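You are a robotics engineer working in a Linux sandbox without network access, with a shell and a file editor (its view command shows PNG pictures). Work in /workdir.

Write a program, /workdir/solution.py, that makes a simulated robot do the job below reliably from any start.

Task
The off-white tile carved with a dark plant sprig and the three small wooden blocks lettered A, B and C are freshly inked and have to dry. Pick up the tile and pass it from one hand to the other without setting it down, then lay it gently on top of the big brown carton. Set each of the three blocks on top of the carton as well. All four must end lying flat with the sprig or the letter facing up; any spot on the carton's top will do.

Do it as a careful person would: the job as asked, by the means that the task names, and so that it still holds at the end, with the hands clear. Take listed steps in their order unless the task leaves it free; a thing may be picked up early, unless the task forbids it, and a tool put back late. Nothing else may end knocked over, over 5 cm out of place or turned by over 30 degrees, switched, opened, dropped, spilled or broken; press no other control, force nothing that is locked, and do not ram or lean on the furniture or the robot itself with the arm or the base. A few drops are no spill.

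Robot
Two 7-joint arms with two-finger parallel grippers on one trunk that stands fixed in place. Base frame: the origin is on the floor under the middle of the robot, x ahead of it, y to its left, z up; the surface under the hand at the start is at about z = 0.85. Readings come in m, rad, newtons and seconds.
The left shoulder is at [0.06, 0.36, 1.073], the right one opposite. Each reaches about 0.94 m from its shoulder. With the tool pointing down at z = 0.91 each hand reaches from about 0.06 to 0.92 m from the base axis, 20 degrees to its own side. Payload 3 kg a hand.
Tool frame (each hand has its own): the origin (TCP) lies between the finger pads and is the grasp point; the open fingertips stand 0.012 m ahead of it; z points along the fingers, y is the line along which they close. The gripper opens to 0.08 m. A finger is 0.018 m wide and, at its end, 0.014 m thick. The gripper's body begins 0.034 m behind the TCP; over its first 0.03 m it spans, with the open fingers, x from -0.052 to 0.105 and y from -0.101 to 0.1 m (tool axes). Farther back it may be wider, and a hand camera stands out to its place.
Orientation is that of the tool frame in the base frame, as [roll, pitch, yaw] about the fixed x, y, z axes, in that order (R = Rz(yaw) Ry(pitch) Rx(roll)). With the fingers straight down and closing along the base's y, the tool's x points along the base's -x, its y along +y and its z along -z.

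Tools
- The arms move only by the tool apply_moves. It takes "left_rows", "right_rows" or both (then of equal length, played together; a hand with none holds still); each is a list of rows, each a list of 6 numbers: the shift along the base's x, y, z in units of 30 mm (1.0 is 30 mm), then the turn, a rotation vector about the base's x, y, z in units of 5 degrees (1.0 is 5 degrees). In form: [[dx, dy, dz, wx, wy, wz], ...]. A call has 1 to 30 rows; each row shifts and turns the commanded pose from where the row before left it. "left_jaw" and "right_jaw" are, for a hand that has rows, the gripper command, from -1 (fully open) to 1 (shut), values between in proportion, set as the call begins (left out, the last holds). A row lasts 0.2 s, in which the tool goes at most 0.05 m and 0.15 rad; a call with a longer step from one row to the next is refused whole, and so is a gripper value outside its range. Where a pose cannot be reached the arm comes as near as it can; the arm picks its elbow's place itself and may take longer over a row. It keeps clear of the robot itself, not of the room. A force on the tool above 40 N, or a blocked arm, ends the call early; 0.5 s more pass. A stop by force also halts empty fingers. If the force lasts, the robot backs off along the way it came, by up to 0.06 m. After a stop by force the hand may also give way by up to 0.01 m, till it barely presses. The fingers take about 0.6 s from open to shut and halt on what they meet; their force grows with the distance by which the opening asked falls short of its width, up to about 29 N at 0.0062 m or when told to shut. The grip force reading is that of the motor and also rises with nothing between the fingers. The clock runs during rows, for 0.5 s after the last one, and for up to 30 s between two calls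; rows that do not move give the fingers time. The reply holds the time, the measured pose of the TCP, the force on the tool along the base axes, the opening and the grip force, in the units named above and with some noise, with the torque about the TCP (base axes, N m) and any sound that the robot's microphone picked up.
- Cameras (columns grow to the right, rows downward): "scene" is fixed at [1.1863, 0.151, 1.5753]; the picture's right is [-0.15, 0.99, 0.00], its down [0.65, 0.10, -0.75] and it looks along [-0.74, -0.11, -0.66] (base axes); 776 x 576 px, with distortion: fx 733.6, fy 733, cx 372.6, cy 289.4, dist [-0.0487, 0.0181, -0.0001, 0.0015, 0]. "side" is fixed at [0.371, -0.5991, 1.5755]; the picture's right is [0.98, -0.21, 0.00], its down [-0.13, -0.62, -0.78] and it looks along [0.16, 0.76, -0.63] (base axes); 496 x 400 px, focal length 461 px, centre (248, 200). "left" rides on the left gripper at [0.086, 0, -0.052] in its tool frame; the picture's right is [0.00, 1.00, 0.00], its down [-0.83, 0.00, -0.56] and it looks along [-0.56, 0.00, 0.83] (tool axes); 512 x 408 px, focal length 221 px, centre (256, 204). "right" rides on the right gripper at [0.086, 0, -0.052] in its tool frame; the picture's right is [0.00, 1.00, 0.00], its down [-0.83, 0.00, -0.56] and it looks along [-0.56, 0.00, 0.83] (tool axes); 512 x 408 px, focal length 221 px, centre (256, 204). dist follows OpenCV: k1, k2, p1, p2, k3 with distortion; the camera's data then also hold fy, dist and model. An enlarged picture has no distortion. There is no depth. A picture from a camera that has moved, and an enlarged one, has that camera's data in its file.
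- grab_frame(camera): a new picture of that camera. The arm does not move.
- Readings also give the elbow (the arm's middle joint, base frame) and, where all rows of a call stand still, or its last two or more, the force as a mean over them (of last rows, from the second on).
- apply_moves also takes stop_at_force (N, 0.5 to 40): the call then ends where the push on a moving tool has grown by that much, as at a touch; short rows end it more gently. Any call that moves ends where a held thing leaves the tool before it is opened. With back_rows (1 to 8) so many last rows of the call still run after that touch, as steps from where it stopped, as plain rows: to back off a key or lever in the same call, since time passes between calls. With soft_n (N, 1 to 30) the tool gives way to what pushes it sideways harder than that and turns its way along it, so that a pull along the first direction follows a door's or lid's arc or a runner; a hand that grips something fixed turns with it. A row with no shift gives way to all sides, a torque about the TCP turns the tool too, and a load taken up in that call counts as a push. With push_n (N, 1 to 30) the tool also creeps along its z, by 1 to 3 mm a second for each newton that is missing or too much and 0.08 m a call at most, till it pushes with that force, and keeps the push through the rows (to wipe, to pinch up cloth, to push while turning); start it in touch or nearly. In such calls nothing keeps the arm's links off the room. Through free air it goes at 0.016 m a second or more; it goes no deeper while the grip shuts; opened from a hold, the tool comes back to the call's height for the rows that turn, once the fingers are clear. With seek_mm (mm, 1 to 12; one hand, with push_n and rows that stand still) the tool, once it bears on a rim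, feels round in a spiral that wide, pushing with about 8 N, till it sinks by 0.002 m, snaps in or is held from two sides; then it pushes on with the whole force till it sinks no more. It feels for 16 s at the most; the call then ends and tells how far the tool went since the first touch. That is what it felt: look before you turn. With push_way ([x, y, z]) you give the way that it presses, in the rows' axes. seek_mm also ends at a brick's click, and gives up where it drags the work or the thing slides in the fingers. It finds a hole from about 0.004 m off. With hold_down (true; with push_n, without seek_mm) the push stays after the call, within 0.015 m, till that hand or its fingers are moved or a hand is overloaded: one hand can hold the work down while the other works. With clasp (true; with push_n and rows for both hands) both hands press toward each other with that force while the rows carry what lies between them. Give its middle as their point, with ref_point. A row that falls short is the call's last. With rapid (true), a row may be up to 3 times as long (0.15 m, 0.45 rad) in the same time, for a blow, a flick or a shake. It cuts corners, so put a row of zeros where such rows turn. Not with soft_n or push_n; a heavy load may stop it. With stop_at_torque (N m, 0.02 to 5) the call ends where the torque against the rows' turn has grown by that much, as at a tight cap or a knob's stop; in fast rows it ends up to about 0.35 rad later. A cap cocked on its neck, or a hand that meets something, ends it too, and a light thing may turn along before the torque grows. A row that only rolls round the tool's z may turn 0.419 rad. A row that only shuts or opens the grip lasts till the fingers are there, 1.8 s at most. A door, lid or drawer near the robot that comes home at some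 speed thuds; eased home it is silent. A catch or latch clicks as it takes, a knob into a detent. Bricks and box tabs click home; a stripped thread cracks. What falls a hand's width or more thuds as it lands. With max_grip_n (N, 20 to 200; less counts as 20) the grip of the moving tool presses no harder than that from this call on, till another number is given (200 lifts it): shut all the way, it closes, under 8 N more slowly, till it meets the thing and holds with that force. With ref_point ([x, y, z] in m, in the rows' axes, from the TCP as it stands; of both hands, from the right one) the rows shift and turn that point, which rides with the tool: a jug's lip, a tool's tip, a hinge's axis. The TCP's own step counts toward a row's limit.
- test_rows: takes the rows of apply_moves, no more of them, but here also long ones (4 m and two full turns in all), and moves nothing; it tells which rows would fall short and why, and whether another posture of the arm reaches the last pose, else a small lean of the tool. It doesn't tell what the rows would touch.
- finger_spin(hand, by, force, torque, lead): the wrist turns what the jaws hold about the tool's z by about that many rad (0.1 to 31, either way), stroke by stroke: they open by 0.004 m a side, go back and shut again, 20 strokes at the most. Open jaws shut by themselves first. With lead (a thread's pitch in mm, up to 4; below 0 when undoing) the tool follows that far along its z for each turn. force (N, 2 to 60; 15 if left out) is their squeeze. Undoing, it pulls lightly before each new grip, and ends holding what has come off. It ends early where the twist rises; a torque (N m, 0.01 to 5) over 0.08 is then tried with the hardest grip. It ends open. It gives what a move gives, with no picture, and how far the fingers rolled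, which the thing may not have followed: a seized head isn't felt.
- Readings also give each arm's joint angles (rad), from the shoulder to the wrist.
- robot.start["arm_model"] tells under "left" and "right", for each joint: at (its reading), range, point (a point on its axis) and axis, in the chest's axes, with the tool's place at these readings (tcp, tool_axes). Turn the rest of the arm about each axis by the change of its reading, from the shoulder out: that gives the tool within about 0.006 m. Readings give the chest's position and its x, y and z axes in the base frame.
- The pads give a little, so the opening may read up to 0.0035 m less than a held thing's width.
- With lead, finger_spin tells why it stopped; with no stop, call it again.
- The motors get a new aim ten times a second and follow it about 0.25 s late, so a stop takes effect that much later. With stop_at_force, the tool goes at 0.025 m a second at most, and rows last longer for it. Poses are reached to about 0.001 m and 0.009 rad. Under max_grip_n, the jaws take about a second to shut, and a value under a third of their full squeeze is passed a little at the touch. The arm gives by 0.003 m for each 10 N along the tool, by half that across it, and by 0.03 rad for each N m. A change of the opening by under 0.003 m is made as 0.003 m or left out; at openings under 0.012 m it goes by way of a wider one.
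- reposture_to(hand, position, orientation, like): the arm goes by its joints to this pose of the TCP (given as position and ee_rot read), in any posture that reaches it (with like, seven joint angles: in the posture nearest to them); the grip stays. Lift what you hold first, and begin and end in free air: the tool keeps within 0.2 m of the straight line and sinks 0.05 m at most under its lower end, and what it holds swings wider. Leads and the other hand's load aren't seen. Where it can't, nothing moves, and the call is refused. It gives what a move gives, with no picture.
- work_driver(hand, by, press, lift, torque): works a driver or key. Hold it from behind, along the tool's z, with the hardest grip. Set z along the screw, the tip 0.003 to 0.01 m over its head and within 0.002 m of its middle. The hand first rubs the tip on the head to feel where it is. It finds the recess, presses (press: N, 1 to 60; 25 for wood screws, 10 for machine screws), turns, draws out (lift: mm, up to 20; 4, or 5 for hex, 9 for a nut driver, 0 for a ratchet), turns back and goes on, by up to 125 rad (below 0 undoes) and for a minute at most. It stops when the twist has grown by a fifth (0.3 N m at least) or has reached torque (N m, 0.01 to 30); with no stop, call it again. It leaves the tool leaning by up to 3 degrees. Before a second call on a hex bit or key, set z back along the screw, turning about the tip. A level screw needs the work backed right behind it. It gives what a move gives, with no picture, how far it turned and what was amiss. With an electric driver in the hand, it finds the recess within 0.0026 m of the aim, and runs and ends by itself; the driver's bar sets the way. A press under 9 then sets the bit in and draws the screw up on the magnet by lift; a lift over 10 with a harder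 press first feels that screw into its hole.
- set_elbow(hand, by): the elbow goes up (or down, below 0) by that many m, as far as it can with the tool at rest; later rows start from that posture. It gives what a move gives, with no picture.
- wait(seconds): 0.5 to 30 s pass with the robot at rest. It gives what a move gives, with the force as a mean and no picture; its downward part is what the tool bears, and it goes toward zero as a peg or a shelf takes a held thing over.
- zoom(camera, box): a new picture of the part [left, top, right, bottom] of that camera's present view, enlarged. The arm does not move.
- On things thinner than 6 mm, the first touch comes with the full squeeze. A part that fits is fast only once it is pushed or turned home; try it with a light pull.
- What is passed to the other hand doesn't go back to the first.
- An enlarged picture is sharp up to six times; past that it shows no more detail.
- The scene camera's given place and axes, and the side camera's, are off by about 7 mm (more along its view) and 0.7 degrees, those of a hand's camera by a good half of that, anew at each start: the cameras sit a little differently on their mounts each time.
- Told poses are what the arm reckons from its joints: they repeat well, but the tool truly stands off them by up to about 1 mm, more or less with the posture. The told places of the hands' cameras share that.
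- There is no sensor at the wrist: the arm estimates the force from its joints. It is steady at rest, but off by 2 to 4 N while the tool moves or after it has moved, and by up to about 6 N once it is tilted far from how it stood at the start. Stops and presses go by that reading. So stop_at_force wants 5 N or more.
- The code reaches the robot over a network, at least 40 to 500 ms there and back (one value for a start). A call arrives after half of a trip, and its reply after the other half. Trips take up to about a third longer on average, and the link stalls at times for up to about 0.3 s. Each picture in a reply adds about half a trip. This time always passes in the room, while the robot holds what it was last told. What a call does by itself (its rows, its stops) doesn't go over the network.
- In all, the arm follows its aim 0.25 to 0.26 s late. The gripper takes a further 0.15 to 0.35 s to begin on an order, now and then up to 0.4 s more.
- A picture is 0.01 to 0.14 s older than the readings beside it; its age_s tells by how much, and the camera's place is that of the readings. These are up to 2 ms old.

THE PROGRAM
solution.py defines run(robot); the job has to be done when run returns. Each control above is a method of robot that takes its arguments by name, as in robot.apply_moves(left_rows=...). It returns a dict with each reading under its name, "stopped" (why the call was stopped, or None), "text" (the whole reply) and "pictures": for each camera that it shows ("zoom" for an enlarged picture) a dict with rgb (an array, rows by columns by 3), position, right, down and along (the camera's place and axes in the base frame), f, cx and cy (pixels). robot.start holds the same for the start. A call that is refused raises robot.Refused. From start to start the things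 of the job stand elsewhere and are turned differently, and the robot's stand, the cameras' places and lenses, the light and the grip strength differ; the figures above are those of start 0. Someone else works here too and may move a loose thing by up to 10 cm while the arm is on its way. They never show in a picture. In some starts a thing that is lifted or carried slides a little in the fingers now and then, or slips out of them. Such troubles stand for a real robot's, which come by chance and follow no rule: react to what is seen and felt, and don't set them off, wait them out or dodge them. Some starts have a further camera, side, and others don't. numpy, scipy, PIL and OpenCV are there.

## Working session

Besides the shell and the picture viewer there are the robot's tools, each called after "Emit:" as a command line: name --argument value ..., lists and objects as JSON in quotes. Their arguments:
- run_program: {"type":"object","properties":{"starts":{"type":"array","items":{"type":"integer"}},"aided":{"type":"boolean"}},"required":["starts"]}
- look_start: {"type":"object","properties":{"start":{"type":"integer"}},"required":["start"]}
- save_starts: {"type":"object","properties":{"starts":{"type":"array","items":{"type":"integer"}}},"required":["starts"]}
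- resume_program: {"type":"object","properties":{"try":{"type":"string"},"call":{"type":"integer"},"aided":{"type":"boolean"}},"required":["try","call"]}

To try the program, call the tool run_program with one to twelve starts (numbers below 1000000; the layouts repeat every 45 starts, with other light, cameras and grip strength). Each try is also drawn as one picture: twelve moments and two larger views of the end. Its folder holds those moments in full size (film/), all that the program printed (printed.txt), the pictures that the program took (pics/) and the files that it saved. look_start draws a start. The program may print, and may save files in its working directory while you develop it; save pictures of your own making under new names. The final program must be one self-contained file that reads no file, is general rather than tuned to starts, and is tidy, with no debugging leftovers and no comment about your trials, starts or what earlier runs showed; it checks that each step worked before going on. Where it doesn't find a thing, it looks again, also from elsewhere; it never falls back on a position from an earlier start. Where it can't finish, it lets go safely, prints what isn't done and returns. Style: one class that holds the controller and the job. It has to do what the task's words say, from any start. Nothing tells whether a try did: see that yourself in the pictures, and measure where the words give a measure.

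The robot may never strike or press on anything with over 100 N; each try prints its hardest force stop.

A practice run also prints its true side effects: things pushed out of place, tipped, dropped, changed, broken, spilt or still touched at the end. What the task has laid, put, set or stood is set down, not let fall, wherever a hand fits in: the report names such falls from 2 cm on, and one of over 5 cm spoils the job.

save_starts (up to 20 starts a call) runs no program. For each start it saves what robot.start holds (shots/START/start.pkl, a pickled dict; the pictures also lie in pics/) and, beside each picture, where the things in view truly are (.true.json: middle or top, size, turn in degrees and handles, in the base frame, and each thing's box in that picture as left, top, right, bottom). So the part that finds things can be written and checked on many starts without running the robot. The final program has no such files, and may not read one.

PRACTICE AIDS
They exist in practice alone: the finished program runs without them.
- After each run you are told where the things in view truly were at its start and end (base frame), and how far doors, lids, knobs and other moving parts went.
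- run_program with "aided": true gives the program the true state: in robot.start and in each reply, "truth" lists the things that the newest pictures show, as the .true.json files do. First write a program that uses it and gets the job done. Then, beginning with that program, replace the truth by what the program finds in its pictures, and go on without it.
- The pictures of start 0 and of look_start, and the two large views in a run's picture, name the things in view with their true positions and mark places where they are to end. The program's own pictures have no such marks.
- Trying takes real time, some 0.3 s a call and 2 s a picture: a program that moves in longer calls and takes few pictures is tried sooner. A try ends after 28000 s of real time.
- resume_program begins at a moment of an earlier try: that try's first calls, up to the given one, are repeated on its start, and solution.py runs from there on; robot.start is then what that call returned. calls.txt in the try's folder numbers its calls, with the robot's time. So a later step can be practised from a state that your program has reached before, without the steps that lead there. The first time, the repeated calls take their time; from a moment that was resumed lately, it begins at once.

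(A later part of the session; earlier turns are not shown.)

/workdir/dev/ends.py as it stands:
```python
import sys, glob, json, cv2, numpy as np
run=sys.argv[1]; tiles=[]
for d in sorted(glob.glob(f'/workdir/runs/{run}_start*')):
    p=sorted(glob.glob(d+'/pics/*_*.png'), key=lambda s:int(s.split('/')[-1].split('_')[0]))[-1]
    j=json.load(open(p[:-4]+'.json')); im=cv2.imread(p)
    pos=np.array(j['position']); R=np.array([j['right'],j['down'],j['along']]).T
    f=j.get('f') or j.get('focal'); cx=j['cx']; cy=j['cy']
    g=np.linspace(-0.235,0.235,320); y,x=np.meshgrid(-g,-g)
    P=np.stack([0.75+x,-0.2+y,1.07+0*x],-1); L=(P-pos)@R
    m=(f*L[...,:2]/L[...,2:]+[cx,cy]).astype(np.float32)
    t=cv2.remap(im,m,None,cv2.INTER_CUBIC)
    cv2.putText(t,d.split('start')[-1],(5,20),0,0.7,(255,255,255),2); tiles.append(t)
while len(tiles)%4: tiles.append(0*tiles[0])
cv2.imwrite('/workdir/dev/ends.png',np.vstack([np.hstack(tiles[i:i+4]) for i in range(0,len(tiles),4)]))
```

View /workdir/dev/ends.png

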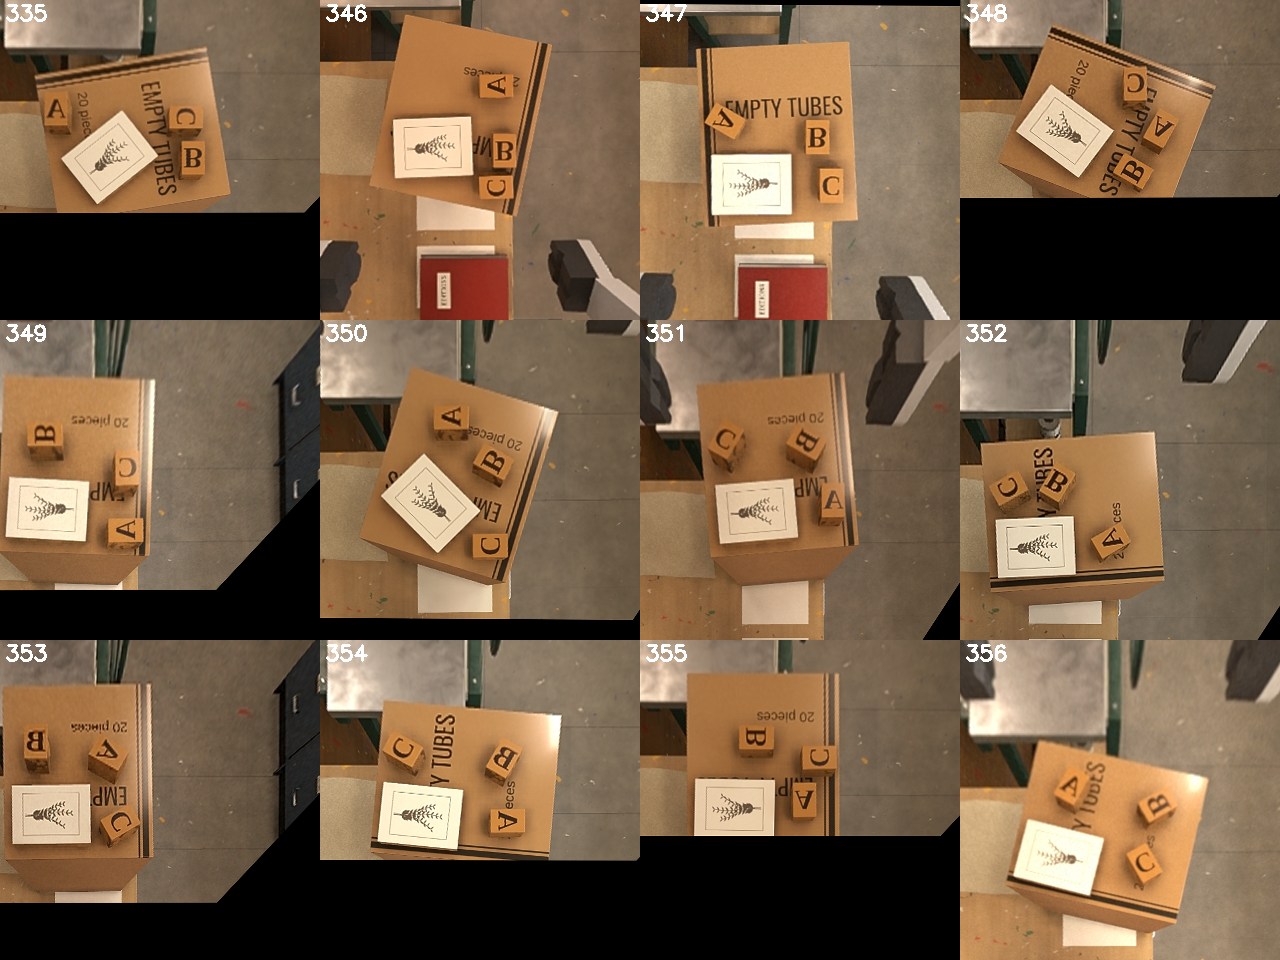

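View /workdir/runs/045_start356/film.png

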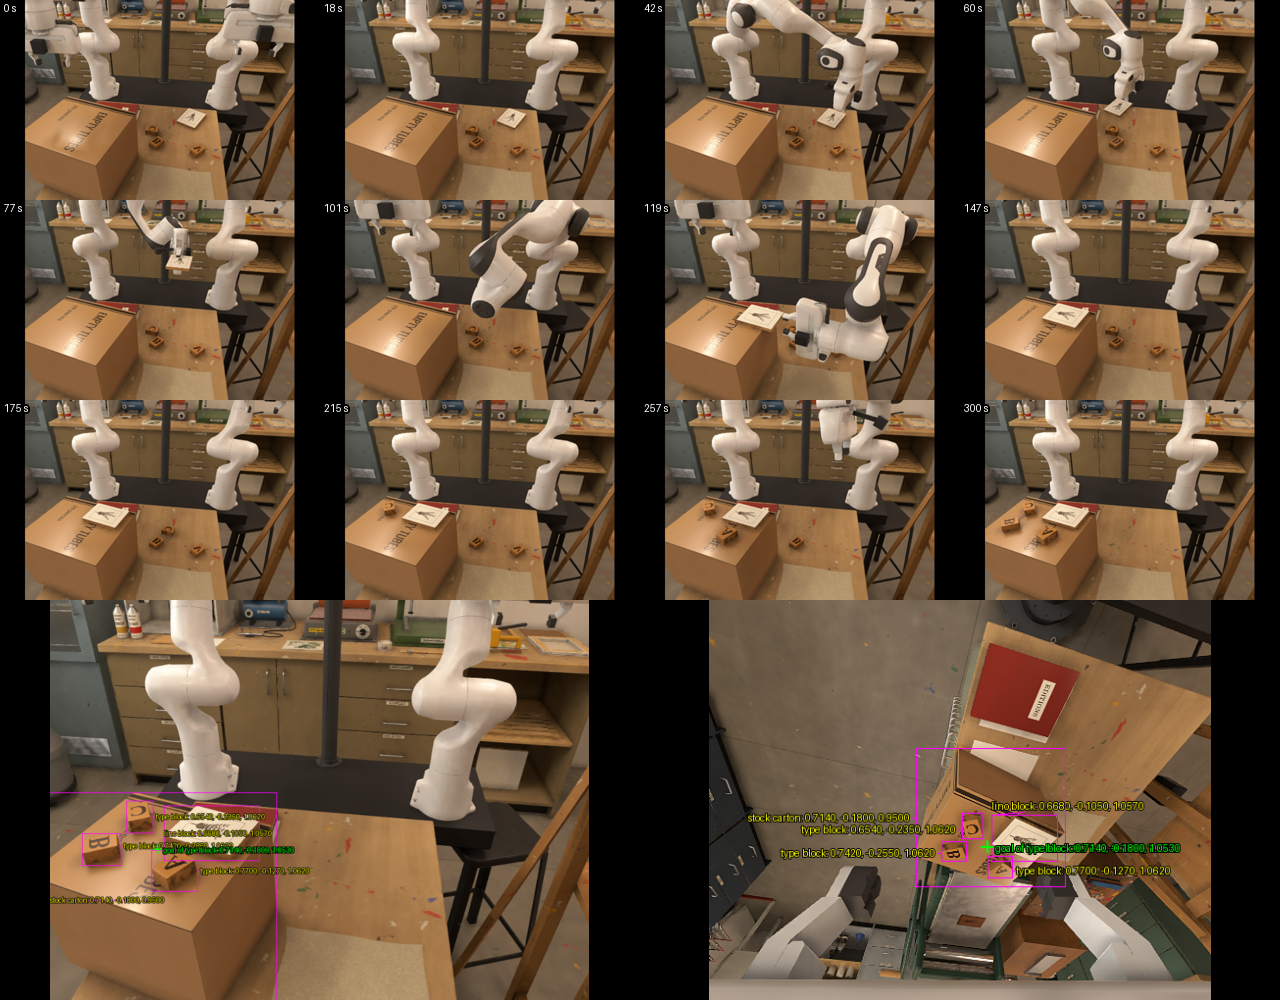

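Emit:
run_program --starts '[357,358,359,360,361,362,363,364,365,366,367,368]'

```text
start 357: the program ran to its end; ended at 482 s after 221 calls; force stops 0; side effects: none; picture: runs/046_start357/film.png
truly, at the start (base frame, m): lino block middle [0.361, 0.127, 0.856], turned 146.0 degrees; stock carton middle [0.803, -0.117, 0.95], turned -179.0 degrees; type block middle [0.515, 0.16, 0.862], turned 8.0 degrees; type block middle [0.553, 0.028, 0.862], turned -51.0 degrees; type block middle [0.478, 0.293, 0.862], turned -52.0 degrees; edition book middle [0.4, -0.13, 0.859], turned 0.0 degrees; etching paper middle [0.42, -0.11, 0.85], its own corners [[0.345, -0.205, 0.85], [0.495, -0.205, 0.85], [0.495, -0.015, 0.85], [0.345, -0.015, 0.85]], 100% lying open; etching paper middle [0.61, -0.11, 0.85], its own corners [[0.535, -0.205, 0.85], [0.685, -0.205, 0.85], [0.685, -0.015, 0.85], [0.535, -0.015, 0.85]], 100% lying open
truly, at the end (base frame, m): lino block middle [0.741, -0.054, 1.056], turned 179.0 degrees; stock carton middle [0.802, -0.117, 0.95], turned -179.0 degrees; type block middle [0.844, -0.14, 1.062], turned 90.0 degrees; type block middle [0.756, -0.199, 1.062], turned -90.0 degrees; type block middle [0.831, -0.022, 1.062], turned -179.0 degrees
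truly, parts that move: paper table etching paper drawer slides from 0 (shut) to 381 (open) mm: 0 at the start, 0 to 0 on the way, 0 at the end; paper table blotters drawer slides from 0 (shut) to 381 (open) mm: 0 at the start, 0 to 0 on the way, 0 at the end; paper table white mounts drawer slides from 0 (shut) to 381 (open) mm: 0 at the start, 0 to 0 on the way, 0 at the end; easel ledge slides from 0 (shut) to 400 (open) mm: -0 at the start, -0 to -0 on the way, -0 at the end
Trouble: A slipped out of the right hand
Trouble: A slipped out of the right hand
Trouble: A slipped out of the right hand
A doesn't lie with its print up
Trouble: A slipped out of the right hand
All four lie on the carton.

start 358: the program ran to its end; ended at 348 s after 169 calls; force stops 0; side effects: none; picture: runs/046_start358/film.png
truly, at the start (base frame, m): lino block middle [0.48, 0.053, 0.856], turned 159.0 degrees; stock carton middle [0.838, -0.184, 0.95], turned -178.0 degrees; type block middle [0.627, -0.021, 0.862], turned 82.0 degrees; type block middle [0.604, 0.162, 0.862], turned -144.0 degrees; type block middle [0.365, 0.259, 0.862], turned 33.0 degrees; etching paper middle [0.61, -0.16, 0.85], its own corners [[0.535, -0.255, 0.85], [0.685, -0.255, 0.85], [0.685, -0.065, 0.85], [0.535, -0.065, 0.85]], 100% lying open
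truly, at the end (base frame, m): lino block middle [0.777, -0.121, 1.056], turned -179.0 degrees; stock carton middle [0.838, -0.184, 0.95], turned -178.0 degrees; type block middle [0.852, -0.248, 1.062], turned 120.0 degrees; type block middle [0.849, -0.159, 1.062], turned 180.0 degrees; type block middle [0.777, -0.249, 1.062], turned 0.0 degrees
truly, parts that move: paper table etching paper drawer slides from 0 (shut) to 381 (open) mm: 0 at the start, 0 to 0 on the way, 0 at the end; paper table blotters drawer slides from 0 (shut) to 381 (open) mm: 0 at the start, 0 to 0 on the way, 0 at the end; paper table white mounts drawer slides from 0 (shut) to 381 (open) mm: 0 at the start, 0 to 0 on the way, 0 at the end; paper table cream mounts drawer slides from 0 (shut) to 381 (open) mm: 0 at the start, 0 to 0 on the way, 0 at the end
Trouble: C slipped out of the right hand
Trouble: C slipped out of the right hand
Trouble: A slipped out of the right hand
All four lie on the carton.

start 359: the program ran to its end; ended at 230 s after 109 calls; force stops 0; side effects: none; picture: runs/046_start359/film.png
truly, at the start (base frame, m): lino block middle [0.376, 0.177, 0.856], turned 59.0 degrees; stock carton middle [0.812, -0.175, 0.95], turned -84.0 degrees; type block middle [0.626, 0.078, 0.862], turned -75.0 degrees; type block middle [0.509, 0.087, 0.862], turned -83.0 degrees; type block middle [0.524, 0.016, 0.862], turned -88.0 degrees; etching paper middle [0.61, -0.16, 0.85], its own corners [[0.535, -0.255, 0.85], [0.685, -0.255, 0.85], [0.685, -0.065, 0.85], [0.535, -0.065, 0.85]], 100% lying open; edition book middle [0.4, -0.18, 0.859], turned 0.0 degrees; press felt middle [0.792, 0.132, 0.851], its own corners [[0.666, 0.009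, 0.851], [0.905, 0.005, 0.851], [0.912, 0.246, 0.851], [0.673, 0.251, 0.851]], 100% lying open; etching paper middle [0.42, -0.16, 0.85], its own corners [[0.345, -0.255, 0.85], [0.495, -0.255, 0.85], [0.495, -0.065, 0.85], [0.345, -0.065, 0.85]], 100% lying open
truly, at the end (base frame, m): lino block middle [0.749, -0.15, 1.056], turned 141.0 degrees; stock carton middle [0.811, -0.175, 0.95], turned -84.0 degrees; type block middle [0.85, -0.187, 1.062], turned -90.0 degrees; type block middle [0.796, -0.252, 1.062], turned -180.0 degrees; type block middle [0.728, -0.276, 1.062], turned -90.0 degrees
truly, parts that move: paper table etching paper drawer slides from 0 (shut) to 381 (open) mm: 0 at the start, 0 to 0 on the way, 0 at the end; paper table blotters drawer slides from 0 (shut) to 381 (open) mm: 0 at the start, 0 to 0 on the way, 0 at the end; paper table white mounts drawer slides from 0 (shut) to 381 (open) mm: 0 at the start, 0 to 0 on the way, 0 at the end; paper table cream mounts drawer slides from 0 (shut) to 381 (open) mm: 0 at the start, 0 to 0 on the way, 0 at the end
All four lie on the carton.

start 360: the program ran to its end; ended at 294 s after 132 calls; force stops 0; side effects: none; picture: runs/046_start360/film.png
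truly, at the start (base frame, m): lino block middle [0.42, 0.078, 0.856], turned -144.0 degrees; stock carton middle [0.731, -0.126, 0.95], turned 94.0 degrees; type block middle [0.615, 0.217, 0.862], turned 10.0 degrees; type block middle [0.606, 0.325, 0.862], turned -59.0 degrees; type block middle [0.462, 0.301, 0.862], turned -128.0 degrees; edition book middle [0.4, -0.13, 0.859], turned 0.0 degrees; etching paper middle [0.42, -0.11, 0.85], its own corners [[0.345, -0.205, 0.85], [0.495, -0.205, 0.85], [0.495, -0.015, 0.85], [0.345, -0.015, 0.85]], 100% lying open; etching paper middle [0.61, -0.11, 0.85], its own corners [[0.535, -0.205, 0.85], [0.685, -0.205, 0.85], [0.685, -0.015, 0.85], [0.535, -0.015, 0.85]], 100% lying open
truly, at the end (base frame, m): lino block middle [0.669, -0.098, 1.056], turned -41.0 degrees; stock carton middle [0.731, -0.126, 0.95], turned 94.0 degrees; type block middle [0.739, -0.17, 1.062], turned -29.0 degrees; type block middle [0.771, -0.029, 1.062], turned 90.0 degrees; type block middle [0.622, -0.207, 1.062], turned 1.0 degrees
truly, parts that move: paper table etching paper drawer slides from 0 (shut) to 381 (open) mm: 0 at the start, 0 to 0 on the way, 0 at the end; paper table blotters drawer slides from 0 (shut) to 381 (open) mm: 0 at the start, 0 to 0 on the way, 0 at the end; paper table white mounts drawer slides from 0 (shut) to 381 (open) mm: 0 at the start, 0 to 0 on the way, 0 at the end; paper table cream mounts drawer slides from 0 (shut) to 381 (open) mm: 0 at the start, 0 to 0 on the way, 0 at the end; easel ledge slides from 0 (shut) to 400 (open) mm: -0 at the start, -0 to -0 on the way, -0 at the end
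Trouble: A slipped out of the left hand
All four lie on the carton.

start 361: the program ran to its end; ended at 539 s after 230 calls; force stops 0; side effects: none; picture: runs/046_start361/film.png
truly, at the start (base frame, m): lino block middle [0.358, 0.237, 0.856], turned -173.0 degrees; stock carton middle [0.78, -0.166, 0.95], turned -94.0 degrees; type block middle [0.596, 0.009, 0.862], turned -96.0 degrees; type block middle [0.503, -0.021, 0.862], turned 86.0 degrees; type block middle [0.484, 0.089, 0.862], turned 72.0 degrees; press felt middle [0.792, 0.132, 0.851], its own corners [[0.666, 0.009, 0.851], [0.905, 0.005, 0.851], [0.912, 0.246, 0.851], [0.673, 0.251, 0.851]], 100% lying open; etching paper middle [0.61, -0.16, 0.85], its own corners [[0.535, -0.255, 0.85], [0.685, -0.255, 0.85], [0.685, -0.065, 0.85], [0.535, -0.065, 0.85]], 100% lying open
truly, at the end (base frame, m): lino block middle [0.723, -0.137, 1.056], turned -141.0 degrees; stock carton middle [0.779, -0.167, 0.95], turned -93.0 degrees; type block middle [0.683, -0.254, 1.062], turned -90.0 degrees; type block middle [0.737, -0.258, 1.062], turned -90.0 degrees; type block middle [0.8, -0.23, 1.062], turned 90.0 degrees
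truly, parts that move: paper table etching paper drawer slides from 0 (shut) to 381 (open) mm: 0 at the start, 0 to 0 on the way, 0 at the end; paper table blotters drawer slides from 0 (shut) to 381 (open) mm: 0 at the start, 0 to 0 on the way, 0 at the end; easel ledge slides from 0 (shut) to 400 (open) mm: -0 at the start, -0 to -0 on the way, -0 at the end; paper table white mounts drawer slides from 0 (shut) to 381 (open) mm: 0 at the start, 0 to 0 on the way, 0 at the end
Trouble: B slipped out of the right hand
B doesn't lie with its print up
Trouble: C slipped out of the right hand
B doesn't lie with its print up
B doesn't lie with its print up
B doesn't lie with its print up
All four lie on the carton.

start 362: the program ran to its end; ended at 301 s after 140 calls; force stops 0; side effects: none; picture: runs/046_start362/film.png
truly, at the start (base frame, m): lino block middle [0.464, 0.072, 0.856], turned -150.0 degrees; stock carton middle [0.782, -0.143, 0.95], turned 98.0 degrees; type block middle [0.575, 0.251, 0.862], turned 51.0 degrees; type block middle [0.59, 0.113, 0.862], turned -10.0 degrees; type block middle [0.368, 0.286, 0.862], turned -86.0 degrees; etching paper middle [0.61, -0.16, 0.85], its own corners [[0.535, -0.255, 0.85], [0.685, -0.255, 0.85], [0.685, -0.065, 0.85], [0.535, -0.065, 0.85]], 100% lying open
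truly, at the end (base frame, m): lino block middle [0.728, -0.132, 1.056], turned -127.0 degrees; stock carton middle [0.782, -0.142, 0.95], turned 98.0 degrees; type block middle [0.803, -0.047, 1.062], turned -90.0 degrees; type block middle [0.8, -0.23, 1.062], turned -90.0 degrees; type block middle [0.677, -0.204, 1.062], turned 0.0 degrees
truly, parts that move: paper table etching paper drawer slides from 0 (shut) to 381 (open) mm: 0 at the start, 0 to 0 on the way, 0 at the end; paper table blotters drawer slides from 0 (shut) to 381 (open) mm: 0 at the start, 0 to 0 on the way, 0 at the end; paper table white mounts drawer slides from 0 (shut) to 381 (open) mm: 0 at the start, 0 to 0 on the way, 0 at the end; paper table cream mounts drawer slides from 0 (shut) to 381 (open) mm: 0 at the start, 0 to 0 on the way, 0 at the end; easel ledge slides from 0 (shut) to 400 (open) mm: -0 at the start, -0 to -0 on the way, -0 at the end
Trouble: the left hand didn't get hold of A
All four lie on the carton.

start 363: the program ran to its end; ended at 455 s after 212 calls; force stops 0; side effects: none; picture: runs/046_start363/film.png
truly, at the start (base frame, m): lino block middle [0.364, 0.251, 0.856], turned 65.0 degrees; stock carton middle [0.818, -0.172, 0.95], turned 82.0 degrees; type block middle [0.643, 0.283, 0.862], turned 91.0 degrees; type block middle [0.564, 0.109, 0.862], turned 121.0 degrees; type block middle [0.502, 0.038, 0.862], turned -63.0 degrees; etching paper middle [0.61, -0.16, 0.85], its own corners [[0.535, -0.255, 0.85], [0.685, -0.255, 0.85], [0.685, -0.065, 0.85], [0.535, -0.065, 0.85]], 100% lying open; press felt middle [0.792, 0.132, 0.851], its own corners [[0.666, 0.009, 0.851], [0.905, 0.005, 0.851], [0.912,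 0.246, 0.851], [0.673, 0.251, 0.851]], 100% lying open
truly, at the end (base frame, m): lino block middle [0.778, -0.131, 1.056], turned 142.0 degrees; stock carton middle [0.818, -0.173, 0.95], turned 82.0 degrees; type block middle [0.855, -0.194, 1.062], turned -180.0 degrees; type block middle [0.8, -0.262, 1.062], turned 90.0 degrees; type block middle [0.712, -0.234, 1.062], turned -90.0 degrees
truly, parts that move: paper table etching paper drawer slides from 0 (shut) to 381 (open) mm: 0 at the start, 0 to 0 on the way, 0 at the end; paper table blotters drawer slides from 0 (shut) to 381 (open) mm: 0 at the start, 0 to 0 on the way, 0 at the end; easel ledge slides from 0 (shut) to 400 (open) mm: -0 at the start, -0 to -0 on the way, -0 at the end; paper table white mounts drawer slides from 0 (shut) to 381 (open) mm: 0 at the start, 0 to 0 on the way, 0 at the end; paper table cream mounts drawer slides from 0 (shut) to 381 (open) mm: 0 at the start, 0 to 0 on the way, 0 at the end
Trouble: A slipped out of the right hand
A doesn't lie with its print up
A doesn't lie with its print up
Trouble: A slipped out of the right hand
All four lie on the carton.

start 364: the program ran to its end; ended at 257 s after 129 calls; force stops 0; side effects: none; picture: runs/046_start364/film.png
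truly, at the start (base frame, m): lino block middle [0.377, 0.031, 0.856], turned -56.0 degrees; stock carton middle [0.844, -0.183, 0.95], turned -177.0 degrees; type block middle [0.623, 0.161, 0.862], turned 176.0 degrees; type block middle [0.561, 0.228, 0.862], turned 136.0 degrees; type block middle [0.529, 0.004, 0.862], turned 152.0 degrees; etching paper middle [0.61, -0.16, 0.85], its own corners [[0.535, -0.255, 0.85], [0.685, -0.255, 0.85], [0.685, -0.065, 0.85], [0.535, -0.065, 0.85]], 100% lying open; edition book middle [0.4, -0.18, 0.859], turned 0.0 degrees; etching paper middle [0.42, -0.16, 0.85], its own corners [[0.345, -0.255, 0.85], [0.495, -0.255, 0.85], [0.495, -0.065, 0.85], [0.345, -0.065, 0.85]], 100% lying open
truly, at the end (base frame, m): lino block middle [0.784, -0.123, 1.056], turned 1.0 degrees; stock carton middle [0.844, -0.183, 0.95], turned -178.0 degrees; type block middle [0.859, -0.252, 1.062], turned 121.0 degrees; type block middle [0.857, -0.162, 1.062], turned 0.0 degrees; type block middle [0.786, -0.252, 1.062], turned -180.0 degrees
truly, parts that move: paper table etching paper drawer slides from 0 (shut) to 381 (open) mm: 0 at the start, 0 to 0 on the way, 0 at the end; paper table blotters drawer slides from 0 (shut) to 381 (open) mm: 0 at the start, 0 to 0 on the way, 0 at the end; paper table white mounts drawer slides from 0 (shut) to 381 (open) mm: 0 at the start, 0 to 0 on the way, 0 at the end; paper table cream mounts drawer slides from 0 (shut) to 381 (open) mm: 0 at the start, 0 to 0 on the way, 0 at the end; easel ledge slides from 0 (shut) to 400 (open) mm: -0 at the start, -0 to -0 on the way, -0 at the end
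Trouble: A slipped out of the right hand
All four lie on the carton.

start 365: the program ran to its end; ended at 261 s after 126 calls; force stops 0; side effects: none; picture: runs/046_start365/film.png
truly, at the start (base frame, m): lino block middle [0.439, 0.074, 0.856], turned 36.0 degrees; stock carton middle [0.725, -0.146, 0.95], turned 90.0 degrees; type block middle [0.623, 0.331, 0.862], turned 102.0 degrees; type block middle [0.428, 0.25, 0.862], turned -99.0 degrees; type block middle [0.573, 0.222, 0.862], turned -26.0 degrees; etching paper middle [0.61, -0.11, 0.85], its own corners [[0.535, -0.205, 0.85], [0.685, -0.205, 0.85], [0.685, -0.015, 0.85], [0.535, -0.015, 0.85]], 100% lying open; edition book middle [0.4, -0.13, 0.859], turned 0.0 degrees; etching paper middle [0.42, -0.11, 0.85], its own corners [[0.345, -0.205, 0.85], [0.495, -0.205, 0.85], [0.495, -0.015, 0.85], [0.345, -0.015, 0.85]], 100% lying open
truly, at the end (base frame, m): lino block middle [0.663, -0.132, 1.056], turned 43.0 degrees; stock carton middle [0.726, -0.146, 0.95], turned 90.0 degrees; type block middle [0.609, -0.212, 1.062], turned 180.0 degrees; type block middle [0.736, -0.062, 1.062], turned 90.0 degrees; type block middle [0.77, -0.211, 1.062], turned -90.0 degrees
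truly, parts that move: paper table etching paper drawer slides from 0 (shut) to 381 (open) mm: 0 at the start, 0 to 0 on the way, 0 at the end; paper table blotters drawer slides from 0 (shut) to 381 (open) mm: 0 at the start, 0 to 0 on the way, 0 at the end; paper table white mounts drawer slides from 0 (shut) to 381 (open) mm: 0 at the start, 0 to 0 on the way, 0 at the end; paper table cream mounts drawer slides from 0 (shut) to 381 (open) mm: 0 at the start, 0 to 0 on the way, 0 at the end; easel ledge slides from 0 (shut) to 400 (open) mm: -0 at the start, -0 to -0 on the way, -0 at the end
All four lie on the carton.

start 366: the program ran to its end; ended at 254 s after 132 calls; force stops 0; side effects: none; picture: runs/046_start366/film.png
truly, at the start (base frame, m): lino block middle [0.344, 0.032, 0.856], turned 20.0 degrees; stock carton middle [0.703, -0.141, 0.95], turned 1.0 degrees; type block middle [0.594, 0.242, 0.862], turned 20.0 degrees; type block middle [0.514, 0.112, 0.862], turned -19.0 degrees; type block middle [0.468, 0.194, 0.862], turned -103.0 degrees; etching paper middle [0.61, -0.16, 0.85], its own corners [[0.535, -0.255, 0.85], [0.685, -0.255, 0.85], [0.685, -0.065, 0.85], [0.535, -0.065, 0.85]], 100% lying open; painting middle [0.62, 0.68, 1.015], turned 180.0 degrees; etching paper middle [0.42, -0.16, 0.85], its own corners [[0.345, -0.255, 0.85], [0.495, -0.255, 0.85], [0.495, -0.065, 0.85], [0.345, -0.065, 0.85]], 100% lying open; edition book middle [0.4, -0.18, 0.859], turned 0.0 degrees; press felt middle [0.792, 0.132, 0.851], its own corners [[0.666, 0.009, 0.851], [0.905, 0.005, 0.851], [0.912, 0.246, 0.851], [0.673, 0.251, 0.851]], 100% lying open
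truly, at the end (base frame, m): lino block middle [0.668, -0.1, 1.056], turned 32.0 degrees; stock carton middle [0.703, -0.142, 0.95], turned 1.0 degrees; type block middle [0.73, -0.046, 1.062], turned -149.0 degrees; type block middle [0.614, -0.167, 1.062], turned 0.0 degrees; type block middle [0.688, -0.224, 1.062], turned -90.0 degrees
truly, parts that move: paper table etching paper drawer slides from 0 (shut) to 381 (open) mm: 0 at the start, 0 to 0 on the way, 0 at the end; paper table blotters drawer slides from 0 (shut) to 381 (open) mm: 0 at the start, 0 to 0 on the way, 0 at the end; paper table white mounts drawer slides from 0 (shut) to 381 (open) mm: 0 at the start, 0 to 0 on the way, 0 at the end; paper table cream mounts drawer slides from 0 (shut) to 381 (open) mm: 0 at the start, 0 to 0 on the way, 0 at the end; easel ledge slides from 0 (shut) to 400 (open) mm: -0 at the start, -0 to -0 on the way, -0 at the end
Trouble: the left hand was stopped: stopped in row 4 (left hand): the force on the tool changed by as much as was asked; the commanded pose now lies on the row's line, as far along as the tool got
All four lie on the carton.

start 367: the program ran to its end; ended at 288 s after 130 calls; force stops 0; side effects: none; picture: runs/046_start367/film.png
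truly, at the start (base frame, m): lino block middle [0.415, 0.013, 0.856], turned -114.0 degrees; stock carton middle [0.816, -0.173, 0.95], turned -85.0 degrees; type block middle [0.535, 0.032, 0.862], turned 134.0 degrees; type block middle [0.712, 0.282, 0.862], turned -110.0 degrees; type block middle [0.386, 0.16, 0.862], turned 83.0 degrees; etching paper middle [0.61, -0.16, 0.85], its own corners [[0.535, -0.255, 0.85], [0.685, -0.255, 0.85], [0.685, -0.065, 0.85], [0.535, -0.065, 0.85]], 100% lying open; edition book middle [0.4, -0.18, 0.859], turned 0.0 degrees; etching paper middle [0.42, -0.16, 0.85], its own corners [[0.345, -0.255, 0.85], [0.495, -0.255, 0.85], [0.495, -0.065, 0.85], [0.345, -0.065, 0.85]], 100% lying open
truly, at the end (base frame, m): lino block middle [0.754, -0.159, 1.056], turned -26.0 degrees; stock carton middle [0.815, -0.173, 0.95], turned -85.0 degrees; type block middle [0.724, -0.274, 1.062], turned 91.0 degrees; type block middle [0.849, -0.187, 1.062], turned -180.0 degrees; type block middle [0.797, -0.252, 1.062], turned -29.0 degrees
truly, parts that move: paper table etching paper drawer slides from 0 (shut) to 381 (open) mm: 0 at the start, 0 to 0 on the way, 0 at the end; paper table blotters drawer slides from 0 (shut) to 381 (open) mm: 0 at the start, 0 to 0 on the way, 0 at the end; paper table white mounts drawer slides from 0 (shut) to 381 (open) mm: 0 at the start, 0 to 0 on the way, 0 at the end; paper table cream mounts drawer slides from 0 (shut) to 381 (open) mm: 0 at the start, 0 to 0 on the way, 0 at the end; easel ledge slides from 0 (shut) to 400 (open) mm: -0 at the start, -0 to -0 on the way, -0 at the end; swatch fan cerulean leaf turns from 0 (shut) to 120 (open) degrees: 0 at the start, 0 to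 0 on the way, 0 at the end; swatch fan umber leaf turns from 0 (shut) to 120 (open) degrees: 0 at the start, 0 to 0 on the way, 0 at the end; swatch fan violet leaf turns from 0 (shut) to 120 (open) degrees: 0 at the start, 0 to 0 on the way, 0 at the end
All four lie on the carton.

start 368: the program ran to its end; ended at 213 s after 108 calls; force stops 0; side effects: none; picture: runs/046_start368/film.png
truly, at the start (base frame, m): lino block middle [0.349, 0.048, 0.856], turned -25.0 degrees; stock carton middle [0.831, -0.167, 0.95], turned 79.0 degrees; type block middle [0.57, 0.075, 0.862], turned 79.0 degrees; type block middle [0.467, 0.126, 0.862], turned -31.0 degrees; type block middle [0.358, 0.253, 0.862], turned 149.0 degrees; etching paper middle [0.61, -0.16, 0.85], its own corners [[0.535, -0.255, 0.85], [0.685, -0.255, 0.85], [0.685, -0.065, 0.85], [0.535, -0.065, 0.85]], 100% lying open
truly, at the end (base frame, m): lino block middle [0.765, -0.114, 1.056], turned -12.0 degrees; stock carton middle [0.83, -0.168, 0.95], turned 79.0 degrees; type block middle [0.84, -0.169, 1.062], turned -120.0 degrees; type block middle [0.735, -0.229, 1.062], turned -90.0 degrees; type block middle [0.795, -0.238, 1.062], turned 90.0 degrees
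truly, parts that move: paper table etching paper drawer slides from 0 (shut) to 381 (open) mm: 0 at the start, 0 to 0 on the way, 0 at the end; paper table blotters drawer slides from 0 (shut) to 381 (open) mm: 0 at the start, 0 to 0 on the way, 0 at the end; paper table white mounts drawer slides from 0 (shut) to 381 (open) mm: 0 at the start, 0 to 0 on the way, 0 at the end; paper table cream mounts drawer slides from 0 (shut) to 381 (open) mm: 0 at the start, 0 to 0 on the way, 0 at the end
All four lie on the carton.
```

```bash
cd /workdir/dev && python ends.py 046; grep -n "max_grip_n\|GRIP" job.py; sed -n '/    def command/,/def take_stock/p' job.py; cat slips2.py | head -40
```

```text
    def command(self, hand, rows, opening=None, **options):
        """Play rows, and tell why they ended early, if they did."""
        if opening is not None:
            options[f"{hand}_jaw"] = float(np.clip(1 - 2 * opening / WIDE_OPEN, -1, 1))
        for first in range(0, len(rows), 30):
            self.readings = self.robot.apply_moves(**{f"{hand}_rows": rows[first:first + 30]}, **options)
            if self.readings["stopped"]:
                break
        return self.take_stock(hand)

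    def take_stock(self, hand):
import glob,re,sys,numpy as np
rows=[]
for d in sorted(glob.glob('/workdir/runs/0*_start*')):
    try: L=open(d+'/debug.txt').read().split('\n')
    except: continue
    for i,l in enumerate(L):
        if 'SLIP' in l:
            p=[float(x) for x in re.search(r'\[(.*?)\]',l).group(1).split()]
            name=re.search(r'Trouble: (\w+)',' '.join(L[i:i+3])); name=name.group(1) if name else '?'
            nxt=[m for m in L[i:] if m.strip().startswith('carton') and ';' in m][:1]
            m=re.search(name+r' \(([^)]*)\)',nxt[0]) if nxt else None
            q=[float(x) for x in m.group(1).split(',')] if m else None
            seg=L[i:L.index(nxt[0],i)] if nxt else []
            rows.append((p[2],d.split('/')[-1][:3]+'_'+d.split('start')[-1],name,p,q,any(name+" doesn't lie" in s for s in seg)))
for z,r,n,p,q,t in sorted(rows,key=lambda r:r[0]):
    print(f"{z:.2f} ({p[0]:.2f},{p[1]:.2f})",(f"{np.hypot(q[0]-p[0],q[1]-p[1]):.2f}"+('c' if q[2]>1 else '') if q else 'LOST')+'t'*t+(' tile' if n=='tile' else ''),end=' | ')
print(len(rows))
```

View /workdir/dev/ends.png

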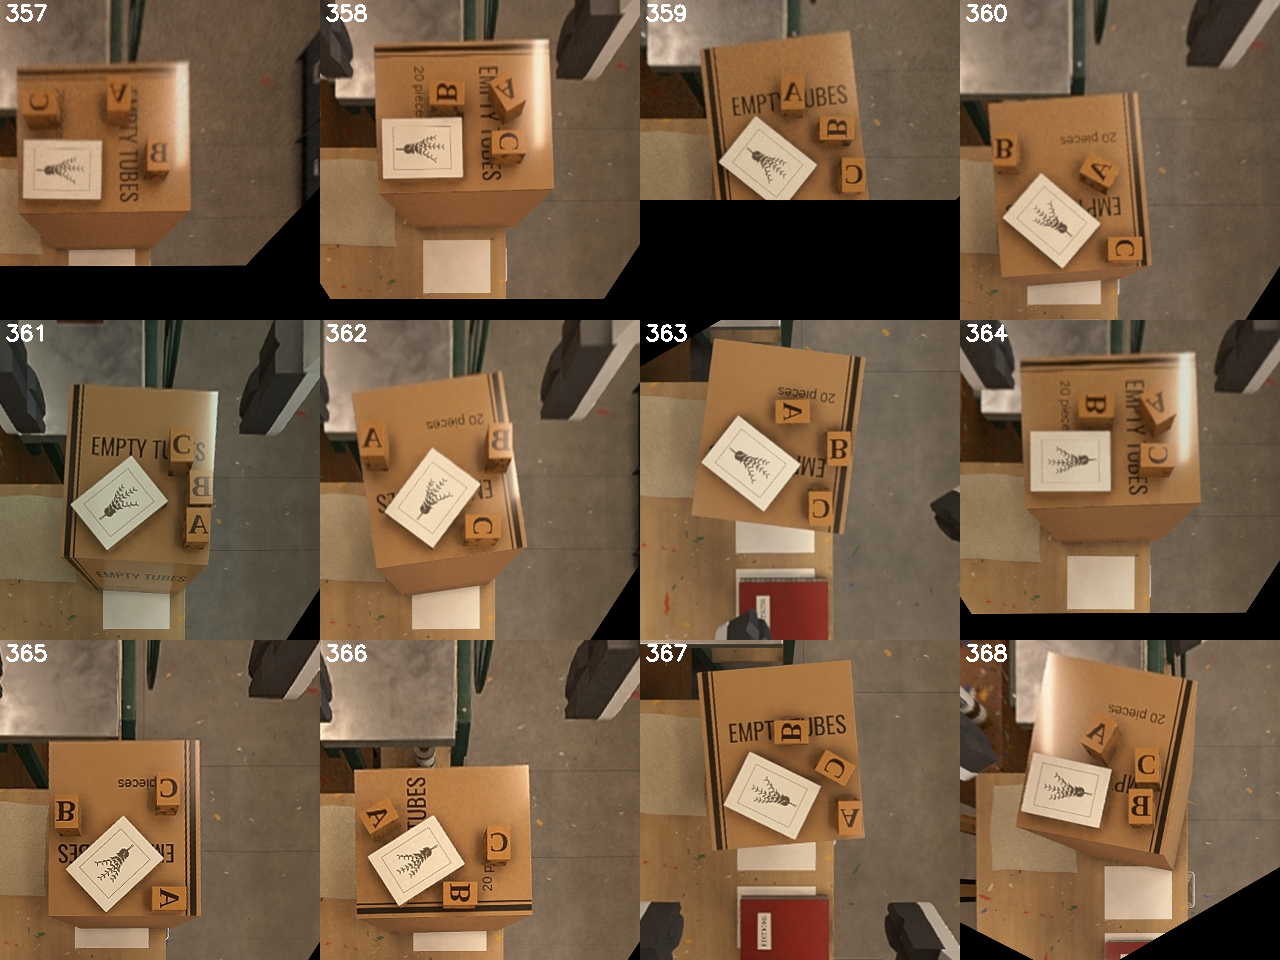

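```bash
cd /workdir && cmp solution.py dev/job.py && cmp solution.py runs/046_start368/solution.py && cmp solution.py runs/045_start346/solution.py && echo same; python -m py_compile solution.py && echo compiles; grep -n "^import\|^from\|^class " solution.py; echo "--- file/debug use:"; grep -nE "open\(|truth|pickle|imwrite|imread|np\.(save|load)|debug|start [0-9]|trial|TODO" solution.py; echo "--- stops:"; grep -n "stop_at_force" solution.py; echo "--- prints:"; grep -n "print(" solution.py | grep -v "_print("; echo "--- incidents:"; cat runs/04[56]_start*/printed.txt | sed -E 's/\b[ABC]\b/X/; s/(left|right)/H/g; s/row [0-9]+.*//' | sort | uniq -c; grep -l slipped runs/04[56]_start*/printed.txt | wc -l
```

```text
same
compiles
14:from collections import namedtuple
16:import cv2
17:import numpy as np
18:from numpy.linalg import inv, norm
19:from scipy.optimize import minimize
20:from scipy.spatial.distance import cdist
21:from scipy.spatial.transform import Rotation
640:class Job:
--- file/debug use:
413:        trials = offset + np.stack(choices(*[np.arange(-14, 15) * step] * 3), 1)
414:        white, pad = np.split(colour(sample(view, apply(tool, points - trials[:, None])))[..., 2], 2, 1)
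415:        offset = trials[np.nanargmax(np.tanh(white - pad).mean(1))]
515:    trials = frame(*(spots + [0, 0, size[2] / 2]).T, np.reshape(yaws, (-1, 1))).reshape(-1, 4, 4)
519:        parts = np.array_split(trials, len(trials) // 3000 + 1)
521:        best = trials[np.argsort(-fits)[:keep]]
522:        trials = (best[:, None] @ nudges).reshape(-1, 4, 4)
523:    box, misfit = polish(lambda trial: -outline_fits(views, trial.pose[None], size, screen, 0)[0],
599:    def misfit(trial):
600:        shades = np.array([feature(sample(view, apply(trial.pose, astride))) for view in views])
617:    trials = edge @ frame(shift, yaw=yaw)
618:    inner, outer = (sample(view, apply(trials, place(frame(x, np.linspace(-0.2, 0.2, 60)))))
620:    return trials[np.nan_to_num((inner - outer) @ [1, 0, -1]).sum(1).argmax()]
--- stops:
762:        self.move(hand, poses, 0.005, stop_at_force=10)
768:            stopped = self.follow(hand, [frame(z=-0.008) @ goal], 0.002, stop_at_force=6)
--- prints:
1138:            print(f"{other} doesn't lie with its print up")
1221:            print(f"{name} has moved")
1662:                print(f"Trouble: {trouble}")
1671:                print(f"Trouble: {trouble}")
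1673:        print(f"Not on the carton as asked: {undone}" if undone else "All four lie on the carton.")
--- incidents:
     24 All four lie on the carton.
     17 Trouble: X slipped out of the H hand
      1 Trouble: the H hand didn't get hold of X
      2 Trouble: the H hand was stopped: stopped in 
      7 X doesn't lie with its print up
      1 X has moved
9
```

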